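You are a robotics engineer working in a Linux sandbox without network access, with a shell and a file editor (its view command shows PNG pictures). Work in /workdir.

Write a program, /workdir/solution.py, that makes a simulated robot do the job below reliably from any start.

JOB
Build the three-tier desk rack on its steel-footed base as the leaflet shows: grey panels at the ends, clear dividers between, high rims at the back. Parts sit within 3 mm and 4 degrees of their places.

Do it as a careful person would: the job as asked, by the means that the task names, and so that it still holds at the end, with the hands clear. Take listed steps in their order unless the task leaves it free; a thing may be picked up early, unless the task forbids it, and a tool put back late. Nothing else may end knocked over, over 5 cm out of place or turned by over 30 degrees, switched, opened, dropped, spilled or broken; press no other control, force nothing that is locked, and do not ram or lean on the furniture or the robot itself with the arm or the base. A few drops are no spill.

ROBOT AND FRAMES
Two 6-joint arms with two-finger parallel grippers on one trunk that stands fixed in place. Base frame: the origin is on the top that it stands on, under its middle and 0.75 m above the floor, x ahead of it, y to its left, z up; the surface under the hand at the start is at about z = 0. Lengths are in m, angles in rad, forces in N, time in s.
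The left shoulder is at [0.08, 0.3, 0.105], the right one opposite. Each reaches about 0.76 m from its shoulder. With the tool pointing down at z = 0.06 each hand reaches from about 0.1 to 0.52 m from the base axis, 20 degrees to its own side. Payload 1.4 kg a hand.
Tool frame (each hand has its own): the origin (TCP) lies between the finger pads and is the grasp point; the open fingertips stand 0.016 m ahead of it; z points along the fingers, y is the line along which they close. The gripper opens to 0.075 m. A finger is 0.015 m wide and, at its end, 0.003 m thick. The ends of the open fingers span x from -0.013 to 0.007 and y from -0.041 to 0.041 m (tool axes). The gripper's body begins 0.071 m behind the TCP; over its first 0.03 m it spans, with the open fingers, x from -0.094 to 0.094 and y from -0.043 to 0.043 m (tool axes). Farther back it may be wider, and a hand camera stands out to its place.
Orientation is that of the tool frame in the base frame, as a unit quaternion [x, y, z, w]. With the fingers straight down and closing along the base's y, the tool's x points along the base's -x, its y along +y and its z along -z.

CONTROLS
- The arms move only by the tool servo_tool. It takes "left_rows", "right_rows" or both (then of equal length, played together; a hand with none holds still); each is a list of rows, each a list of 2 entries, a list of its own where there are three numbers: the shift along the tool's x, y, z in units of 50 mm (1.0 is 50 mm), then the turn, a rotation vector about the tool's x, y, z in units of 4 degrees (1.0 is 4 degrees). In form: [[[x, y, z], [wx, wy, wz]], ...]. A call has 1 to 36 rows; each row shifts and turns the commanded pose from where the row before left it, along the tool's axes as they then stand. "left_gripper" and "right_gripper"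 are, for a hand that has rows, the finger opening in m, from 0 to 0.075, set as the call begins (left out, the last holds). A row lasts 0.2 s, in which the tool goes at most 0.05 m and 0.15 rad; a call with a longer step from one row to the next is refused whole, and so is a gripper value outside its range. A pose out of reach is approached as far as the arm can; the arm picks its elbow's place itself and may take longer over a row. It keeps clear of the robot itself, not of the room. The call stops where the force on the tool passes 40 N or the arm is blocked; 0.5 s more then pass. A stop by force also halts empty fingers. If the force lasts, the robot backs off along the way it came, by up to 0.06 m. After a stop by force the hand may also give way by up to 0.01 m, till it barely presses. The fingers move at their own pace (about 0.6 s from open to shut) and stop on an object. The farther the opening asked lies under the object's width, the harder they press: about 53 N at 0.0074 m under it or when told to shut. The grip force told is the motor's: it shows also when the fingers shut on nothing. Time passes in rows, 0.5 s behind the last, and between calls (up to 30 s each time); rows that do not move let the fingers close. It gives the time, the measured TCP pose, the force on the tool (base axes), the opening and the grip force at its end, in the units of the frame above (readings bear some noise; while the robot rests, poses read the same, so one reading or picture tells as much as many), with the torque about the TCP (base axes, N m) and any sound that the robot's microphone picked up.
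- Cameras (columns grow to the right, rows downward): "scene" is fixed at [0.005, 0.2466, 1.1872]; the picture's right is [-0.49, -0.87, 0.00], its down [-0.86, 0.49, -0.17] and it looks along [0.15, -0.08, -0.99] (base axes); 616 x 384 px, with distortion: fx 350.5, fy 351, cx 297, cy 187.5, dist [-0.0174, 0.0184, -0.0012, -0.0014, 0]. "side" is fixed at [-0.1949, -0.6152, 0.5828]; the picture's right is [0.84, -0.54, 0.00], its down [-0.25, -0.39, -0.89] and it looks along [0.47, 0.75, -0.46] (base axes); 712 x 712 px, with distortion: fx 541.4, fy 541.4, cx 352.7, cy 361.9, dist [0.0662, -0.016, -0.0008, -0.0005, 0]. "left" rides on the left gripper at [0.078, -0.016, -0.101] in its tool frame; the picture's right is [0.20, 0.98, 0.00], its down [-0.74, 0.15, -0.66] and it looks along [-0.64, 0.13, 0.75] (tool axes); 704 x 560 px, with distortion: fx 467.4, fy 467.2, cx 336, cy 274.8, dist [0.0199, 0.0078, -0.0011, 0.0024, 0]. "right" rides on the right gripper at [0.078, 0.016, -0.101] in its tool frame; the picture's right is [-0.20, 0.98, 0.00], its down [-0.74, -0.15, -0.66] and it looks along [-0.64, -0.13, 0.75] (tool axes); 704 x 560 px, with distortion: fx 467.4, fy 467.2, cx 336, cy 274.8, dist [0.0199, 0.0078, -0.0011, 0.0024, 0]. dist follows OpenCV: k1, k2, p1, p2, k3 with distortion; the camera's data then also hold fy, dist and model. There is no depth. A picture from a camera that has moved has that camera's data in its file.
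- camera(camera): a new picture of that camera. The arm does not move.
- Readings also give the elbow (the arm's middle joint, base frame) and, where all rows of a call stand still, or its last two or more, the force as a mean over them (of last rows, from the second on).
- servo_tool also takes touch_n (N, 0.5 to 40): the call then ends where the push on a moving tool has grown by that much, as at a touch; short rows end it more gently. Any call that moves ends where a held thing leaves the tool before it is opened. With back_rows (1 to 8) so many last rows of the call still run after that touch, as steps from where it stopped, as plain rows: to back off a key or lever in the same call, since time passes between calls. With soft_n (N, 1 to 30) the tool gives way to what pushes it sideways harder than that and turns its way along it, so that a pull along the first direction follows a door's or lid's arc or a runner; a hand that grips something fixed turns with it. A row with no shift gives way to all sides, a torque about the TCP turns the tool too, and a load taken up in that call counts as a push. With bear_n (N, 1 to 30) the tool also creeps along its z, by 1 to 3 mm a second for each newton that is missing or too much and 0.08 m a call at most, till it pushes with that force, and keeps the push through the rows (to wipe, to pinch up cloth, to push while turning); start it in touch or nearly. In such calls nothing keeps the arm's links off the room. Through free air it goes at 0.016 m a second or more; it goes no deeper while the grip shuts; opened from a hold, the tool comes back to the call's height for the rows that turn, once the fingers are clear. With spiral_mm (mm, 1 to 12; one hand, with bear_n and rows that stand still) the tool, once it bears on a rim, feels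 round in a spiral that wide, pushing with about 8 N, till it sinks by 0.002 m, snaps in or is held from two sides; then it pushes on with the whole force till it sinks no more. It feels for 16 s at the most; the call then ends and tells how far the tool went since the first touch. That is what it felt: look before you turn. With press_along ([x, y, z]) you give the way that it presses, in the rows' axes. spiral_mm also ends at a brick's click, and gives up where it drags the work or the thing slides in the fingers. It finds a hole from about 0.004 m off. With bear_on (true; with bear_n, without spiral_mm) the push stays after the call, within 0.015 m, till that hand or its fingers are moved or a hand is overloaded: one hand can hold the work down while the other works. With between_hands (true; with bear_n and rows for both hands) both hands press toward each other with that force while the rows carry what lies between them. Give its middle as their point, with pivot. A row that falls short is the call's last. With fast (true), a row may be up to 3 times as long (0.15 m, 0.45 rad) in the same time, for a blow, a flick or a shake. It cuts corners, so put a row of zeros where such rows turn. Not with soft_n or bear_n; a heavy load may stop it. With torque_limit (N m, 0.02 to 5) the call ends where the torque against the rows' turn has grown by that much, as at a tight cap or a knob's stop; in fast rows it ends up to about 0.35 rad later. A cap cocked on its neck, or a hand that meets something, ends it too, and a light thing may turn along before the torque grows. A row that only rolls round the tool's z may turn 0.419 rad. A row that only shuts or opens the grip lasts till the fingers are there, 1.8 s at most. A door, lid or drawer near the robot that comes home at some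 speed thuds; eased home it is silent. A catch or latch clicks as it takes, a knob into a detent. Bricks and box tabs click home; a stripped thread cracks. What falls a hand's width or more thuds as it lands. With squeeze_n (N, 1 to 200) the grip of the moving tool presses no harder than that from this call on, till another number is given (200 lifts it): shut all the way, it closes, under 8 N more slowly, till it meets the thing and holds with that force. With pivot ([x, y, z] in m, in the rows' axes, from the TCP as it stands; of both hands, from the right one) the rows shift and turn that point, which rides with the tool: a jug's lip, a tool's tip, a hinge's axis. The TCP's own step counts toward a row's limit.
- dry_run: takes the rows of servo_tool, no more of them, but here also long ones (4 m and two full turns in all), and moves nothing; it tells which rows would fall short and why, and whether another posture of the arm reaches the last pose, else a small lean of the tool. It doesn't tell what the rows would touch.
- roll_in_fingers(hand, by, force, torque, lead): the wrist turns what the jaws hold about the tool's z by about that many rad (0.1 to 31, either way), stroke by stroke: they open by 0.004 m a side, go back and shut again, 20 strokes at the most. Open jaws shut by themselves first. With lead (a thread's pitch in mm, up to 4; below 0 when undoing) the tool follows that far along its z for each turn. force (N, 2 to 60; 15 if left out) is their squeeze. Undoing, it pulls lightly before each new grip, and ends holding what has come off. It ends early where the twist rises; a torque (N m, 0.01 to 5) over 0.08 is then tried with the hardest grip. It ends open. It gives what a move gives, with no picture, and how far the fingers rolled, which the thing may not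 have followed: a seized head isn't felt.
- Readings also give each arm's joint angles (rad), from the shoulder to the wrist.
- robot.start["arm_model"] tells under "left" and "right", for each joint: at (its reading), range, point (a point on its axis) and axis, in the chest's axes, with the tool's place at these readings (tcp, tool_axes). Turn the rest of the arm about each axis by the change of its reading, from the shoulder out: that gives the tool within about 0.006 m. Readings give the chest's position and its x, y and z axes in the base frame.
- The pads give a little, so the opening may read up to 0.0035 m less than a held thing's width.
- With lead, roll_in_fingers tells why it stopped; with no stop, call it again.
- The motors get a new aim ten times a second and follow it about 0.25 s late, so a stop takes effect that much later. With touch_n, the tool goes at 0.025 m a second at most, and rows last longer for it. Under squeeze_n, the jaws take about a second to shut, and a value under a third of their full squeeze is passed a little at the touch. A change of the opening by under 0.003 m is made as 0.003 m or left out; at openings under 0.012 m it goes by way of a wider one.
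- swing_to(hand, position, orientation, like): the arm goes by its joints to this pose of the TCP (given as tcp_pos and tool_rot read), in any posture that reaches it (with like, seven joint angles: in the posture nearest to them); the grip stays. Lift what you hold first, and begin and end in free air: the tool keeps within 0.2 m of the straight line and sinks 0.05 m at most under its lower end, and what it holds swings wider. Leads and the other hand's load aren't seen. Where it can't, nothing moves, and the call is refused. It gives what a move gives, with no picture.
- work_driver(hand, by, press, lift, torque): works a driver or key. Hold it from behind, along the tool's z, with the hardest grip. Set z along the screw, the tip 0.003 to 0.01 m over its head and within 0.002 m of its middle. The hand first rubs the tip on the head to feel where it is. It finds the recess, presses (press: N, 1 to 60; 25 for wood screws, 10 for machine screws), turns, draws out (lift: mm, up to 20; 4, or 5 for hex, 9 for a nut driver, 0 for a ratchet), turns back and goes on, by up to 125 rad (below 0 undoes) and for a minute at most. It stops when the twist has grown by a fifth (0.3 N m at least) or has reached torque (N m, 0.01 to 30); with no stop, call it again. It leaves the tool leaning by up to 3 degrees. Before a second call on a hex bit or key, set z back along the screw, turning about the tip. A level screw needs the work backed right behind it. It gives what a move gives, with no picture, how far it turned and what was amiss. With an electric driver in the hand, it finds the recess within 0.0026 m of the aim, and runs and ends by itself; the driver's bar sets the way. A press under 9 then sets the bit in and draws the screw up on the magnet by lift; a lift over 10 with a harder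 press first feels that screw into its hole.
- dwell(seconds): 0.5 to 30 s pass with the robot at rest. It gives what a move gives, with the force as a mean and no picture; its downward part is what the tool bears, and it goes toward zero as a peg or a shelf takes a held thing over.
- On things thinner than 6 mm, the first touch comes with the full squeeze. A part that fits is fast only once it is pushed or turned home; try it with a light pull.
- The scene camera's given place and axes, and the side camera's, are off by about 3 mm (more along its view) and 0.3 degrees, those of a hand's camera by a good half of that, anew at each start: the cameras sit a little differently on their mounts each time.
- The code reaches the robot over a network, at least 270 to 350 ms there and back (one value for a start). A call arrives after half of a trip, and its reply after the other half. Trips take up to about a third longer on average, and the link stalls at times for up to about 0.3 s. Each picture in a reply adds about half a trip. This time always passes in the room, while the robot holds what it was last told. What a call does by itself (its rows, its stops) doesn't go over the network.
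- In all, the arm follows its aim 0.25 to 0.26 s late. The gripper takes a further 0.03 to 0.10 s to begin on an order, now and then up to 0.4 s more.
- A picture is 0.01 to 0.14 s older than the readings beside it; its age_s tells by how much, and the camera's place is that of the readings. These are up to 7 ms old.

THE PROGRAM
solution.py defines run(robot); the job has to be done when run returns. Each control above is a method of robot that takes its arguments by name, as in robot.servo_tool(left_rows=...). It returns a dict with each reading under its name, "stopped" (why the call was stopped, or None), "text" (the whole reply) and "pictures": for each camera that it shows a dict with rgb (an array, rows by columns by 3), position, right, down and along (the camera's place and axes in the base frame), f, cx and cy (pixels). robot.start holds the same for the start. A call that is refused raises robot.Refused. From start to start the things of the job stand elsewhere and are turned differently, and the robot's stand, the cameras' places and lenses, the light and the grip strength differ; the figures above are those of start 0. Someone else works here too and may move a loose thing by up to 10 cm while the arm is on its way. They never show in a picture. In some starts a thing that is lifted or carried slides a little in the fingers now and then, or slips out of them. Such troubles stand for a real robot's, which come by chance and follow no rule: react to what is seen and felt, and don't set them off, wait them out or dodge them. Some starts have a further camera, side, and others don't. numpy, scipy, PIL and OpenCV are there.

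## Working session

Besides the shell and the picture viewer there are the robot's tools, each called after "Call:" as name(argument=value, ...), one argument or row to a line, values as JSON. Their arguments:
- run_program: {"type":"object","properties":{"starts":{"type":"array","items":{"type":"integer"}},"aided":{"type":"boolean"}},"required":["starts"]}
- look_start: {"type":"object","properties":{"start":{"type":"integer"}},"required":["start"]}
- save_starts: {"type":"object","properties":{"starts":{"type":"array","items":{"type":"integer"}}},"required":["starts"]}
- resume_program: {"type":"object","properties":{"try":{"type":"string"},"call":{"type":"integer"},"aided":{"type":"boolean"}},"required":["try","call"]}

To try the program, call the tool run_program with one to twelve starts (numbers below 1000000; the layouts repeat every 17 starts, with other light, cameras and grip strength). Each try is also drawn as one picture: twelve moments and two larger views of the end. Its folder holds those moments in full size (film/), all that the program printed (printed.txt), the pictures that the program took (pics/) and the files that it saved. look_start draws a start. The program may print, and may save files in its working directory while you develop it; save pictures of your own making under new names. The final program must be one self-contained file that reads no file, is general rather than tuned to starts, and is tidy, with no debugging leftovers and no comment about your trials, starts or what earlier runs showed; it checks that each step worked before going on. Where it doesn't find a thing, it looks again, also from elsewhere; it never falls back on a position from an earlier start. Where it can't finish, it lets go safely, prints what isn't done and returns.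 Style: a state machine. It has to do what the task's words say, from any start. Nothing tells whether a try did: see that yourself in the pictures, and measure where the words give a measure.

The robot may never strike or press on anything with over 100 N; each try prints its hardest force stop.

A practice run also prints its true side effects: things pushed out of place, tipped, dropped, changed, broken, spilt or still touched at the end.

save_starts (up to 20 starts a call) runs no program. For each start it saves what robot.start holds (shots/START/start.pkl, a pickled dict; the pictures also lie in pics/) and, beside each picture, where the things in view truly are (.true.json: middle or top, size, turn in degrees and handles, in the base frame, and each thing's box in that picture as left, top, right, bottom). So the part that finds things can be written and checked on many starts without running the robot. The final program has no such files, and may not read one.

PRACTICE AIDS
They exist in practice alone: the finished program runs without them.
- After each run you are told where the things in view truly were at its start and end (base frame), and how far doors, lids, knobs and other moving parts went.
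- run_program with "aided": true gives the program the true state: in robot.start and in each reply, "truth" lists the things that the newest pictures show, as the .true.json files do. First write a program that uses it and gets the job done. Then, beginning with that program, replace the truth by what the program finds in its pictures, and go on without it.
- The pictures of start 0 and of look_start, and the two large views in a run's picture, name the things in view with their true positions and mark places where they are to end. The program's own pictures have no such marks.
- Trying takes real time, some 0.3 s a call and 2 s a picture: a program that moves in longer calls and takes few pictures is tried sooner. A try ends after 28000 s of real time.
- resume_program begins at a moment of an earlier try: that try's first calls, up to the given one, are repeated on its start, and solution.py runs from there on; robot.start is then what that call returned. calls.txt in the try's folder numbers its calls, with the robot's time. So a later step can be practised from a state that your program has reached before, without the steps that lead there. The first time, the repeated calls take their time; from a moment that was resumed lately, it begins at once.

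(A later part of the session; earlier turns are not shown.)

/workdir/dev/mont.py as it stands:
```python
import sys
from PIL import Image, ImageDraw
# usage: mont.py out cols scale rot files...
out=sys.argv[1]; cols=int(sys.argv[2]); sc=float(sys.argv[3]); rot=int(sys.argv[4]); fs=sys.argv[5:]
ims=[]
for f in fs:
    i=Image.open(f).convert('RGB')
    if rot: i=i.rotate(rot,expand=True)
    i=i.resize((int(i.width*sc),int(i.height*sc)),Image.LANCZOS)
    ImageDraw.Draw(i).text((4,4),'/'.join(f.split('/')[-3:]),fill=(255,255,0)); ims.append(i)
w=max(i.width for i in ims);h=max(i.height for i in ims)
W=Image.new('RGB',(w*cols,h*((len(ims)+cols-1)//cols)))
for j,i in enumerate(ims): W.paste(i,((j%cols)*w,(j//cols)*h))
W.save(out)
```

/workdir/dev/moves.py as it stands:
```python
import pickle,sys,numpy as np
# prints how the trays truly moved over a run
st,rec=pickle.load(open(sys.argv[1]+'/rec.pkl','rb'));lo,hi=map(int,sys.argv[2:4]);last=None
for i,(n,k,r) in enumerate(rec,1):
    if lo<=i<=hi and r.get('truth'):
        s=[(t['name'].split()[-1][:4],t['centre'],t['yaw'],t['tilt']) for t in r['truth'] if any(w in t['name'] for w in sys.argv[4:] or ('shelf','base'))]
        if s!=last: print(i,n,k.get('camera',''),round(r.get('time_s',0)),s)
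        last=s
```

```bash
cd /workdir; python dev/moves.py runs/015_start98 20 80 | cut -c1-200;  python dev/moves.py runs/015_start98 190 200 | cut -c1-200; grep -n "####\|^== recover\|^== survey" runs/015_start98/log.txt | cut -c1-130
```

```text
20 camera right 0 [('base', [0.202, 0.16, 0.029], 83.0, 0), ('shel', [0.102, 0.491, 0.025], 157.0, 0), ('shel', [0.383, 0.248, 0.025], -83.0, 0)]
29 servo_tool  149 [('base', [0.202, 0.16, 0.029], 83.0, 0), ('shel', [0.102, 0.491, 0.025], 157.0, 0), ('shel', [0.449, 0.197, 0.025], -84.0, 0)]
70 servo_tool  338 [('base', [0.2, 0.159, 0.095], 84.0, 1), ('shel', [0.102, 0.491, 0.025], 157.0, 0), ('shel', [0.449, 0.197, 0.025], -84.0, 0)]
72 servo_tool  342 [('base', [0.201, 0.154, 0.029], 83.0, 0), ('shel', [0.102, 0.491, 0.025], 157.0, 0), ('shel', [0.449, 0.197, 0.025], -84.0, 0)]
190 servo_tool  668 [('base', [0.241, 0.056, 0.029], 142.0, 0), ('shel', [0.102, 0.491, 0.025], 157.0, 0), ('shel', [0.451, 0.197, 0.075], -84.0, 0)]
192 servo_tool  674 [('base', [0.241, 0.056, 0.029], 142.0, 0), ('shel', [0.102, 0.491, 0.025], 157.0, 0), ('shel', [0.392, 0.229, 0.025], -112.0, 0)]
4:== survey  #4 t8 real 7
201:== recover  #34 t167 real 470
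202:== survey  #34 t167 real 470
296:#### move base by right lean 20 grip [0.    0.049 0.046] q 0.18 to [0.233 0.032 0.008] -25 on None
322:== recover  #72 t342 real 802
403:#### move base by left lean 0 grip [0.    0.049 0.046] q 0.30 to [0.24  0.065 0.008] 142 on None
445:#### move clear divider by right lean 10 grip [0.    0.006 0.026] q 0.21 to [0.272 0.036 0.069] 142 on base
531:#### move grey panel by right lean 10 grip [0.    0.006 0.026] q 0.21 to [ 0.34  -0.019  0.069] 142 on base
617:#### move grey panel by right lean 20 grip [0.    0.012 0.026] q 0.28 to [0.145 0.135 0.069] 142 on base
692:#### move shelf by left lean 10 grip [0.    0.049 0.046] q 0.23 to [ 0.38   0.242 -0.   ] 115 on None
717:== recover  #192 t674 real 1409
799:#### move shelf by left lean 30 grip [0.    0.049 0.046] q 0.28 to [0.243 0.058 0.11 ] 142 on base
867:#### move grey panel by right lean 60 grip [0.    0.029 0.026] q 0.26 to [0.145 0.135 0.171] 142 on shelf
971:#### move grey panel by right lean 30 grip [0.    0.017 0.026] q 0.27 to [ 0.341 -0.018  0.171] 142 on shelf
1071:#### move clear divider by right lean 40 grip [0.    0.022 0.026] q 0.28 to [0.272 0.036 0.171] 142 on shelf
1169:#### move shelf by left lean 20 grip [0.    0.049 0.046] q 0.18 to [ 0.293  0.337 -0.   ] 125 on None
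1200:#### move shelf by left lean 42 grip [0.    0.049 0.046] q 0.27 to [0.244 0.059 0.212] 142 on shelf
```

```bash
cd /workdir; python dev/mont.py /tmp/m.png 2 1.3 0 shots/15/pics/000_scene.png shots/6/pics/000_scene.png shots/15/pics/000_side.png shots/6/pics/000_side.png; cat dev/t24.py
```

```text
from fake import *
for n in range(int(sys.argv[1]),17,2):
    spy=Spy(F(n));w=World(spy);base,shelves,holder,panels=from_truth(w,spy.truth);t=time.time()
    f=lambda T:'(%.2f %.2f %4.0f)'%(*T[:2,3],heading(T)/DEG)
    S=Sites(w,base,shelves,panels);m=S.move(.03);line='%2d %s R%.2f'%(n,f(base.pose),S.rate(m.place[None],S.solids)[0]/1.8)
    if m: line+=' -> %s %s %.2f'%(f(m.place),m.arm.side[0],m.quality);base.pose=m.place
    line+=' %.0fs |'%(time.time()-t);tray=base
    for tier in (0,1):
        free=[0,1,2]
        while free:
            m=next_panel(w,panels,tray,free,1-tier);k=int(np.argmin(abs(np.array(SLOTS)/1000-m.place[0,3])));free.remove(k);panels.remove(m.thing);m.thing.put(m.place,sigmas(1,1),tray)
            line+=' %s%d %.2f'%(m.arm.side[0],np.round(np.degrees(np.arccos(-m.grip[2,2]))),m.quality)
        for _ in range(3):
            m=next_shelf(w,shelves,tray);m.thing.put(m.place,sigmas(1,1),m.support)
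            line+=' [%s%d %.2f%s]'%(m.arm.side[0],np.round(np.degrees(np.arccos(-m.grip[2,2]))),m.quality,('' if m.support else ' stage')+(' gx%d'%(abs(m.grip[0,3])*1000) if abs(m.grip[0,3])>.01 else ''))
            if m.support: tray=m.thing;shelves.remove(tray);break
    print(line,'%.0fs'%(time.time()-t),flush=True)
```

View /tmp/m.png

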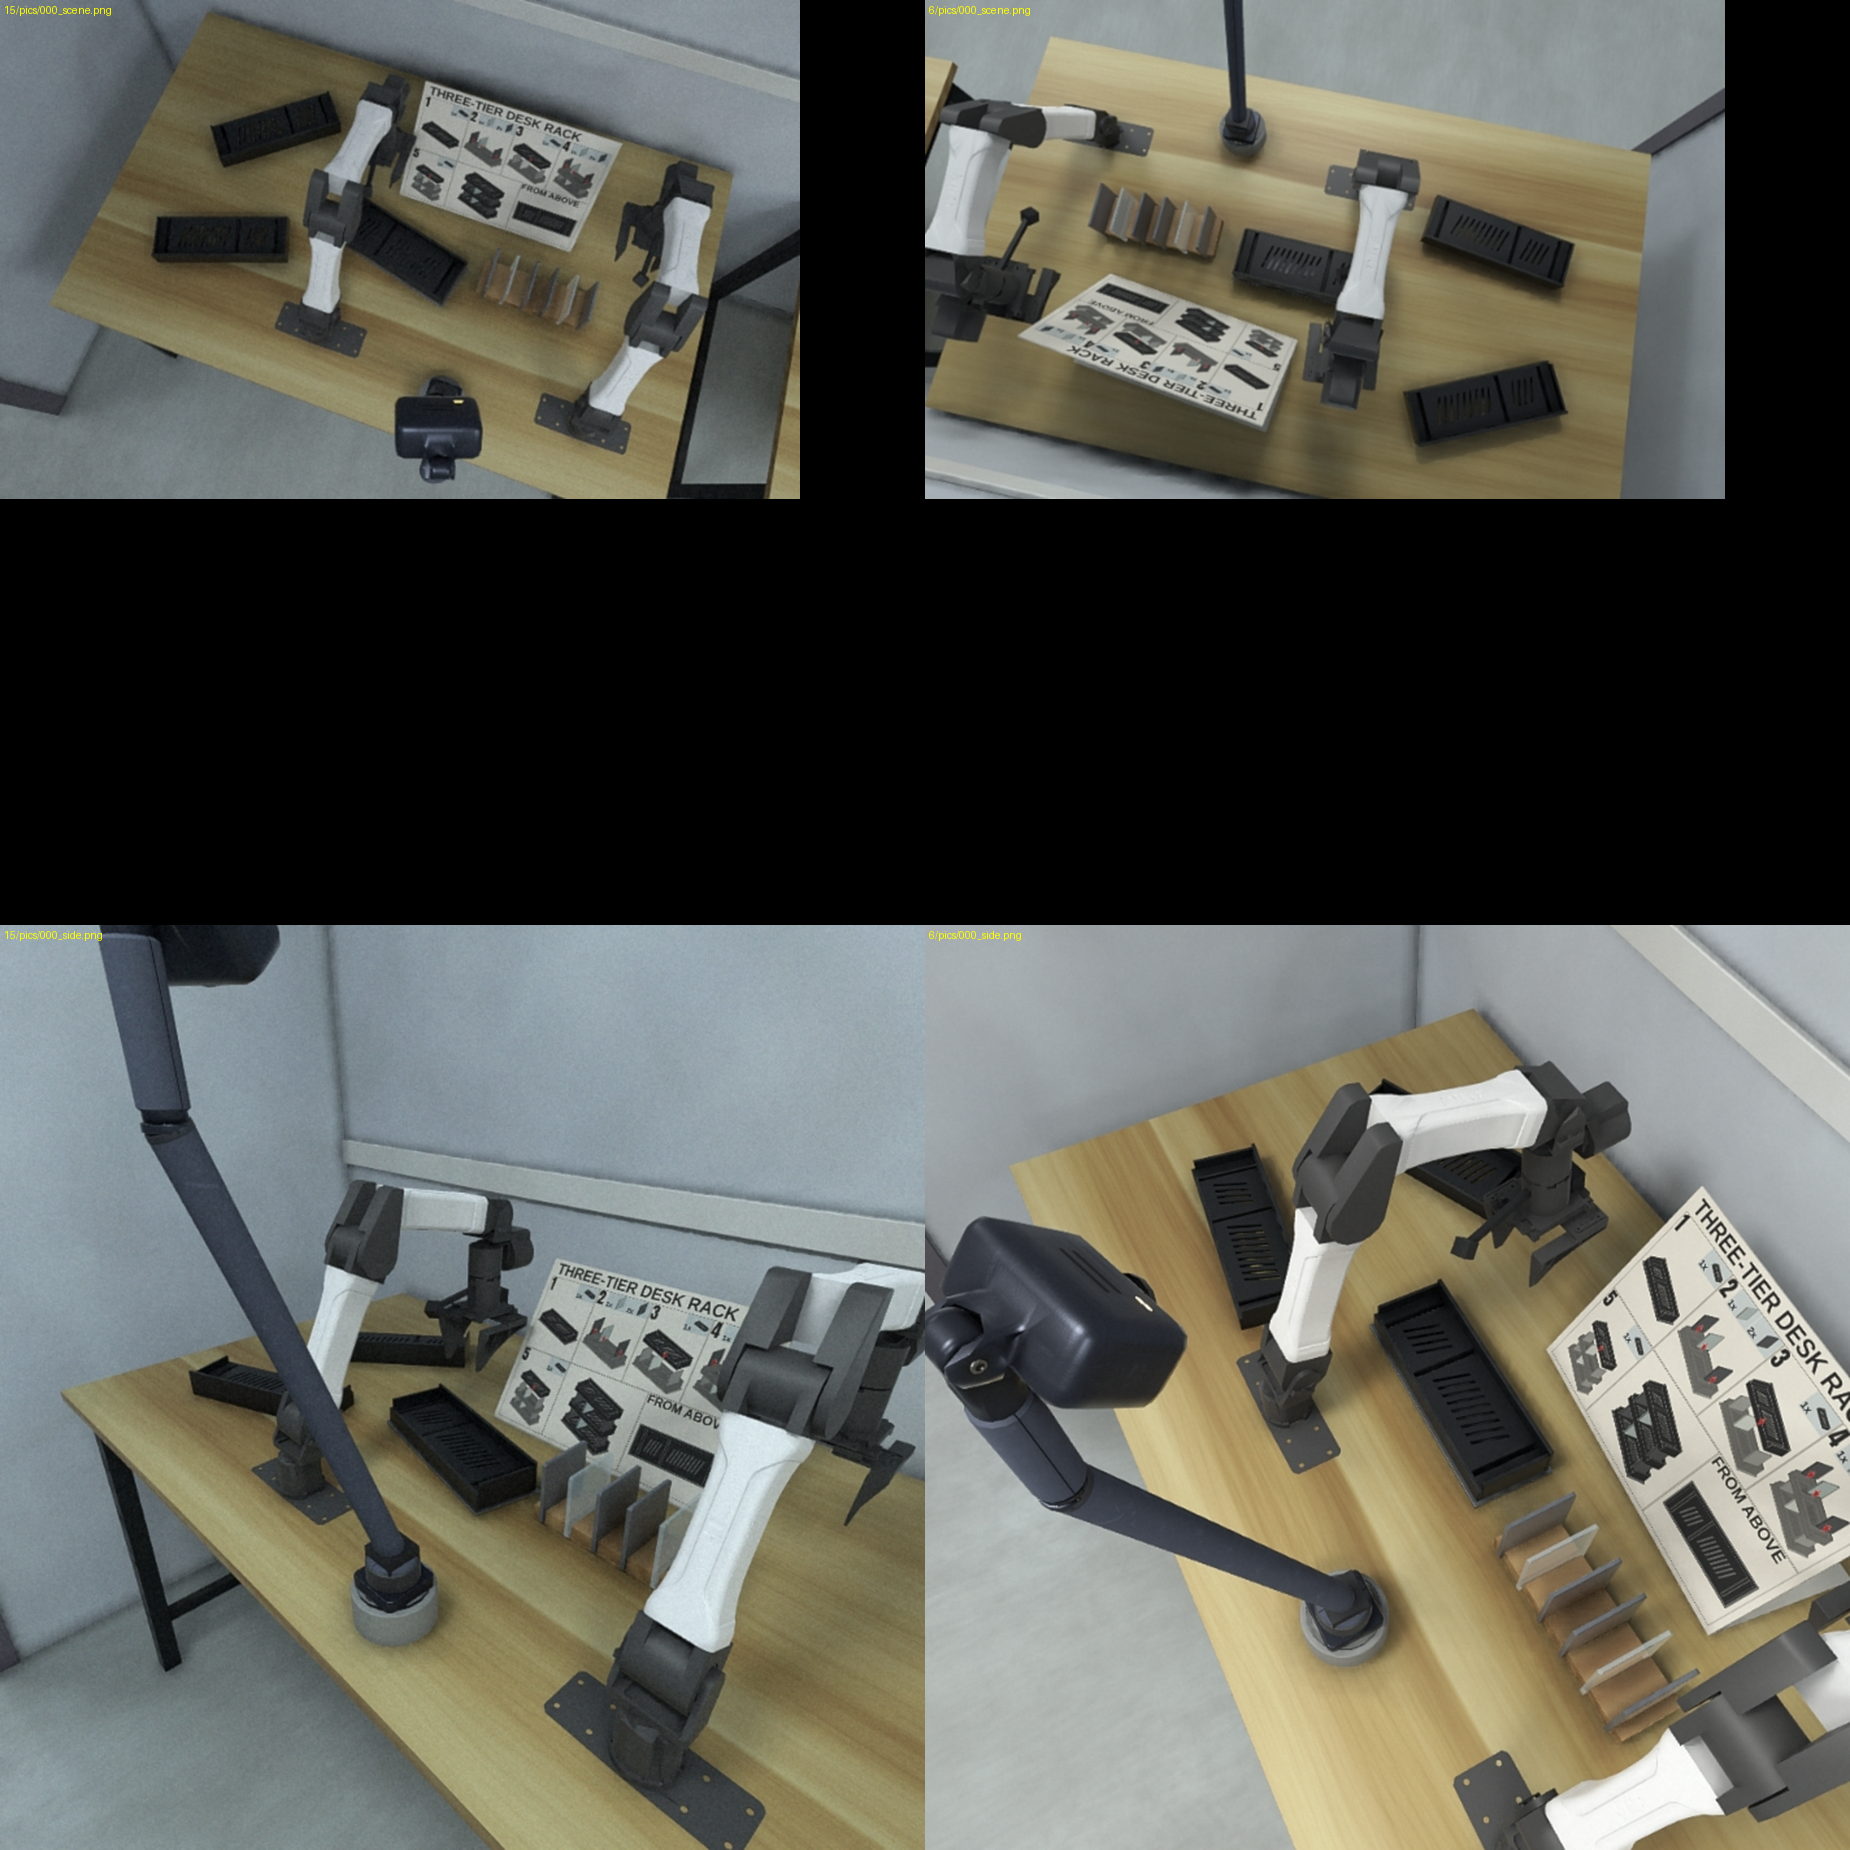

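```bash
cd /workdir; wc -l src/*.py; cat src/a_geometry.py src/b_shapes.py
```

```text
   194 src/a_geometry.py
   102 src/b_shapes.py
   228 src/c_vision.py
   177 src/d_world.py
   275 src/e_arm.py
   274 src/f_route.py
   243 src/g_plan.py
   136 src/h_survey.py
   509 src/i_machine.py
  2138 total
"""Builds the three-tier desk rack with two soft, coarsely calibrated arms.

Edge models of the parts are fitted to the camera pictures, and one Kalman filter holds
the places of the parts together with the errors of the arms and cameras. A planner picks
grips that reach both ends of each move, and a state machine works through the leaflet.
Poses are 4x4 matrices; lengths are in m and angles in rad.
"""
import contextlib
import itertools

import cv2
import numpy as np
from numpy.linalg import inv, norm
from scipy.sparse.csgraph import dijkstra
from scipy.spatial import ConvexHull
from scipy.spatial.transform import Rotation

X, Y, Z = np.eye(3)
DEG = np.pi / 180
SIDES = ("left", "right")


# ---------------------------------------------------------------- poses

def frame(shift=(0, 0, 0), turn=(0, 0, 0)):
    """Pose from a shift and a rotation vector; both may be stacks."""
    shift, turn = np.broadcast_arrays(np.asarray(shift, float), np.asarray(turn, float))
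    pose = np.zeros(shift.shape[:-1] + (4, 4))
    matrices = Rotation.from_rotvec(turn.reshape(-1, 3).copy()).as_matrix()
    pose[..., :3, :3] = matrices.reshape(turn.shape + (3,))
    pose[..., :3, 3] = shift
    pose[..., 3, 3] = 1
    return pose


def about(axis, angle):
    """A turn, or a stack of turns, about X, Y or Z."""
    i, j = (axis.argmax() + np.array([1, 2])) % 3
    pose = np.tile(np.eye(4), np.shape(angle) + (1, 1))
    pose[..., i, i] = pose[..., j, j] = np.cos(angle)
    pose[..., j, i] = np.sin(angle)
    pose[..., i, j] = -pose[..., j, i]
    return pose


def twist(pose):
    """Shift and rotation vector of a pose, as six numbers."""
    return np.r_[pose[:3, 3], Rotation.from_matrix(pose[:3, :3]).as_rotvec()]


def untwist(six):
    return frame(six[..., :3], six[..., 3:])


def carry(pose, points):
    return np.asarray(points) @ np.swapaxes(pose[..., :3, :3], -1, -2) + pose[..., None, :3, 3]


def adjoint(pose):
    """Takes a small twist from a pose's own frame to the frame that the pose is given in."""
    turn, shift = pose[:3, :3], pose[:3, 3]
    return np.block([[turn, np.cross(shift, turn.T).T], [np.zeros((3, 3)), turn]])


def heading(pose):
    return np.arctan2(pose[..., 1, 0], pose[..., 0, 0])


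def wrap(angle):
    return (angle + np.pi) % (2 * np.pi) - np.pi


def lift(pose, height):
    return frame(np.multiply.outer(height, Z)) @ pose


def unit(vector):
    return vector / (norm(vector, axis=-1, keepdims=True) + 1e-12)


def sigmas(mm, degrees):
    return np.r_[np.broadcast_to(mm, 3) / 1000, np.broadcast_to(degrees, 3) * DEG]


def spread_of(sigma, pivot=np.eye(4)):
    return adjoint(pivot) * sigma ** 2 @ adjoint(pivot).T


# ---------------------------------------------------------------- the arms' build

ROOTS = {"left": frame([0.06, 0.3, 0.105]), "right": frame([0.06, -0.3, 0.105])}
READ_SIGN = {"left": np.array([-1, 1, 1, 1, 1, 1]), "right": np.array([1, 1, 1, 1, -1, -1])}
SHOULDER, UPPER_ARM, FOREARM, FOREARM_BEND, WRIST = 0.02, 0.264, 0.2522, 1.8107, 0.0743
AXES = np.array([Z, Y, Y, Y, X, Z])
FOREARM_END = FOREARM * np.array([np.cos(FOREARM_BEND), 0, np.sin(FOREARM_BEND)])
LINKS = [frame(), frame(SHOULDER * X), frame(UPPER_ARM * Z), frame(FOREARM_END, -np.pi * Y),
         frame(-WRIST * Z), frame()]
DOWN = about(Y, np.pi)
FLANGE = DOWN @ frame([0.0441, 0, 0.1659])
LOW = np.array([-2.58, -1.536, 0.035, -1.536, -1.536, -2.059])
HIGH = np.array([2.58, 2.059, 3.054, 1.536, 1.536, 2.059])
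USEFUL_LOW = np.array([-2.58, -0.9, 0.5, -1.536, -1.536, -2.059])


def link_poses(root, joints):
    """Poses of the six links and of the tool."""
    pose, poses = root, []
    for j in range(6):
        pose = pose @ LINKS[j] @ about(AXES[j], joints[..., j])
        poses.append(pose)
    return poses + [pose @ FLANGE]


def tool_pose(root, joints):
    return link_poses(root, joints)[-1]


def joint_twists(root, joints):
    """One column for each joint: the twist that it gives, in the base frame."""
    poses = link_poses(root, joints)
    return np.transpose([adjoint(pose)[:, 3:] @ axis for pose, axis in zip(poses, AXES)])


def solve_joints(root, tool):
    """Joint angles with the elbow up; far outside the limits where the pose is out of reach."""
    flange = inv(root) @ tool @ inv(FLANGE)
    x, y, z = np.moveaxis(flange[..., :3, 3], -1, 0)
    q1 = np.arctan2(y, x)
    m = about(Z, -q1) @ flange
    lean = np.arctan2(m[..., 0, 2], m[..., 2, 2])
    out, up = np.hypot(x, y) - SHOULDER + WRIST * np.sin(lean), z + WRIST * np.cos(lean)
    span = np.hypot(out, up)
    cosine = (UPPER_ARM ** 2 + span ** 2 - FOREARM ** 2) / (2 * UPPER_ARM * span)
    q2 = np.arctan2(out, up) - np.arccos(np.clip(cosine, -1, 1))
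    rise = np.arctan2(up - UPPER_ARM * np.cos(q2), out - UPPER_ARM * np.sin(q2))
    q3 = np.where(abs(cosine) < 1, FOREARM_BEND - rise - q2, -9)
    q5 = np.arcsin(np.clip(-m[..., 1, 2], -1, 1))
    q6 = np.arctan2(m[..., 1, 0], m[..., 1, 1])
    return np.stack([q1, q2, q3, lean + np.pi - q2 - q3, q5, q6], -1)


def balls(start, end, radius, count):
    return np.c_[np.linspace(start, end, count), np.full(count, radius)]


LINK_BALLS = [
    balls((0, 0, -0.07), (0.018, 0, 0), 0.052, 3),
    np.r_[balls((0, 0, 0.05), (-0.01, 0, 0.21), 0.041, 5), [(-0.013, 0, 0.255, 0.062)]],
    np.r_[balls((-0.079, 0, 0.035), (-0.04, 0, 0.2), 0.039, 5), [(-0.065, 0, 0.243, 0.052)]],
    balls((0, 0, -0.055), (0.075, 0, -0.071), 0.037, 3),
    balls((0, 0, 0), (0, 0, -0.028), 0.033, 2),
    balls((0, 0, -0.045), (0, 0, -0.065), 0.031, 2),
]
BALLS_TO_SHOULDER, BALLS_TO_ELBOW, BALLS_TO_WRIST, _, _, BALLS_TO_HAND = np.cumsum(
    [len(link) for link in LINK_BALLS])
FINGER_BALLS = np.vstack([
    balls((0.004, 0.002, 0.014), (-0.005, 0.002, 0.014), 0.002, 2),
    balls((0.003, 0.003, 0.004), (-0.012, 0.003, 0.004), 0.003, 3),
    balls((0.001, 0.005, -0.008), (-0.02, 0.005, -0.008), 0.005, 3),
    balls((-0.002, 0.009, -0.024), (-0.028, 0.009, -0.024), 0.009, 3),
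    balls((-0.006, 0.013, -0.044), (-0.04, 0.013, -0.044), 0.013, 3),
    balls((-0.006, 0.013, -0.062), (-0.082, 0.013, -0.074), 0.013, 5),
])
BODY_BALLS = np.vstack([balls((-0.008, y, -0.08), (-0.08, y, -0.084), 0.015, 4)
                        for y in (-0.032, 0, 0.032)])


def hand_balls(mount, opening):
    """Balls (x, y, z, radius) that stand for the gripper and its camera, in the tool frame."""
    finger = FINGER_BALLS + [0, opening / 2, 0, 0]
    camera = carry(mount, [(0, 0, -0.008)])[0]
    return np.vstack([finger, finger * [1, -1, 1, 1], BODY_BALLS, [np.r_[camera, 0.017]],
                      balls((-0.01, 0, -0.115), camera, 0.01, 5)])


def place_balls(pose, local):
    centres = carry(pose, local[:, :3])
    radii = np.broadcast_to(local[:, 3:], centres.shape[:-1] + (1,))
    return np.concatenate([centres, radii], -1)


def finger_hulls(opening):
    """Corner points of convex pieces that cover the gripper as its own camera sees it."""
    tip = [(6, 0, 16), (-7, 0, 16), (6, 3, 16), (6, 0, -9), (5, 9, -8), (-25, 0, -9)]
    blade = [(6, 0, -9), (5, 9, -8), (-25, 0, -9), (6, 0, -70), (5, 27, -44), (5, 27, -70),
             (-55, 0, -50), (-55, 26, -60), (-94, 0, -66), (-94, 26, -70)]
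    slide = list(itertools.product((6, -20), (-35, 26), (-63, -80)))
    body = np.array(list(itertools.product((6, -94), (-45, 45), (-70, -110)))) / 1000
    tip, blade, slide = (np.array(p) / 1000 + opening / 2 * Y for p in (tip, blade, slide))
    return [tip, tip * [1, -1, 1], blade, blade * [1, -1, 1], slide, body]


POLE_BALLS = np.r_[balls((0, 0, 0.02), (0, 0, 0.08), 0.05, 2),
                   balls((-0.02, 0, 0.12), (-0.16, 0, 0.5), 0.028, 12), [(-0.13, 0, 0.55, 0.04)]]


# ---------------------------------------------------------------- the parts' shapes (in mm)

class Shape:
    """Solid boxes, and points along the edges with the two faces that meet there."""

    def __init__(self, edges, boxes, black=False, spacing=2.5):
        start, end, face_a, face_b, dark = (np.array(column, float) for column in zip(*edges))
        counts = np.maximum(1, norm(end - start, axis=1) // spacing - 1).astype(int)
        edge = np.repeat(np.arange(len(edges)), counts)
        along = np.concatenate([np.arange(1, n + 1) / (n + 1) for n in counts])[:, None]
        self.points = (start[edge] + (end - start)[edge] * along) / 1000
        self.steps = ((end - start) / (counts[:, None] + 1))[edge] / 1000
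        self.face_a, self.face_b, self.dark = face_a[edge], face_b[edge], dark[edge]
        self.black = np.full(len(edge), black)
        self.boxes = np.sort(np.array(boxes, float), axis=1) / 1000


def edge(start, end, face_a, face_b, dark=(0, 0, 0)):
    return start, end, face_a, face_b, dark


def block(x, y, bottom, top):
    """Edges and box of a block that is centred on the z axis."""
    edges = []
    for s in (-1, 1):
        for z, face in ((bottom, -Z), (top, Z)):
            edges += [edge((-x, s * y, z), (x, s * y, z), s * Y, face),
                      edge((s * x, -y, z), (s * x, y, z), s * X, face)]
        edges += [edge((s * x, t * y, bottom), (s * x, t * y, top), s * X, t * Y) for t in (-1, 1)]
    return edges, [[(-x, -y, bottom), (x, y, top)]]


SLOTS = (-124.4, -36.2, 124.4)
FOOT = 8


def tray(footed):
    """A shelf or the base: origin under the middle of the plastic, +y toward the high rim."""
    x, y, rim, floor, wall, inner = 150, 51.9, 49.2, 27.7, 43.2, 46
    edges = [edge((-x, y, rim), (x, y, rim), Y, Z), edge((-x, inner, rim), (x, inner, rim), -Y, Z),
             edge((-x, y, 0), (x, y, 0), Y, -Z), edge((-x, -y, 0), (x, -y, 0), -Y, -Z),
             edge((-x, -y, floor - 0.4), (x, -y, floor - 0.4), -Y, Z)]
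    boxes = [[(-x, inner, 0), (x, y, rim)], [(-x, -y, 0), (x, inner, floor)]]
    for s in (-1, 1):
        a, b, out = s * x, s * (x - 4.4), s * X
        edges += [edge((a, inner, rim), (a, y, rim), out, Z), edge((a, y, 0), (a, y, rim), out, Y),
                  edge((a, inner, wall), (a, inner, rim), out, -Y),
                  edge((a, -inner, wall), (a, inner, wall), out, Z),
                  edge((b, -inner, wall), (b, inner, wall), -out, Z),
                  edge((a, -inner, wall), (b, -inner, wall), -Y, Z),
                  edge((a, -inner, floor), (a, -inner, wall), out, -Y),
                  edge((b, -inner, floor), (b, -inner, wall), -out, -Y),
                  edge((a, -y, 0), (a, y, 0), out, -Z), edge((a, -y, 0), (a, -y, floor), out, -Y),
                  edge((a, -y, floor), (a, -inner, floor), out, Z)]
        boxes.append([(a, -inner, 0), (b, inner, wall)])
        for slot in SLOTS:
            lip = slot + s * 4.45
            edges += [edge((lip, -inner, floor), (lip, inner, floor), Z, Z, -out),
                      edge((slot, -inner, floor), (lip, -inner, floor), Z, Z, Y)]
        for vent in np.r_[-99.8 + 12.83 * np.arange(4), -11.5 + 12.83 * np.arange(9)]:
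            side, end, reach = vent + s * 2.27, vent + s * 6, s * 24.8 - 3.1
            edges += [edge((side - 6, -27.9, floor), (side + 6, 21.7, floor), Z, Z),
                      edge((end - 2.27, reach, floor), (end + 2.27, reach, floor), Z, Z)]
    if footed:
        boxes.append([(-155, -57, -FOOT), (155, 57, 0)])
    return Shape(edges, boxes, black=True)


def panel():
    """A panel or divider: origin in its middle, x across its thickness, both ends tapered."""
    t, w, h, tip_t, tip_w, tip_h = 3.05, 45.6, 45.9, 2.35, 42.65, 49
    edges = []
    for s, u in itertools.product((-1, 1), repeat=2):
        face, flank = s * X + 0.25 * u * Z, s * Y + u * Z
        edges += [edge((s * t, u * w, -h), (s * t, u * w, h), s * X, u * Y),
                  edge((s * tip_t, -tip_w, u * tip_h), (s * tip_t, tip_w, u * tip_h), face, u * Z),
                  edge((-tip_t, s * tip_w, u * tip_h), (tip_t, s * tip_w, u * tip_h), flank, u * Z),
                  edge((-t, s * w, u * h), (t, s * w, u * h), flank, s * Y)]
        edges += [edge((s * t, v * w, u * h), (s * tip_t, v * tip_w, u * tip_h), face, v * Y + u * Z)
                  for v in (-1, 1)]
    return Shape(edges, [[(-t, -w, -h), (t, w, h)],
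                         [(-tip_t, -tip_w, -tip_h), (tip_t, tip_w, tip_h)]])


def leaflet():
    """The leaning card: origin on the table under its middle, printed face toward -y."""
    x, foot, top, height = 210, -96, 60, 265
    front = np.array([0, -height, top - foot]) / 300
    corners = np.array([(-x, foot, 0), (x, foot, 0), (x, top, height), (-x, top, height)])
    edges = [edge(corners[i - 1], corners[i], front, -front) for i in range(4)]
    boxes = [[(-x, foot + (top - foot) * i / 6, 0), (x, -foot, height * (i + 1) / 6)]
             for i in range(6)]
    return Shape(edges, boxes, spacing=6)


SHELF, BASE, PANEL, LEAFLET = tray(False), tray(True), panel(), leaflet()
HOLDER = Shape(*block(128, 40, 0, 25))
HOLDER_PLACES = [frame([0.044 * (i - 2.5), 0, 0.055]) for i in range(6)]
SEATS = [frame([slot / 1000, 0, 0.061]) for slot in SLOTS]
NEXT_TIER = frame([0, 0, 0.102])
```

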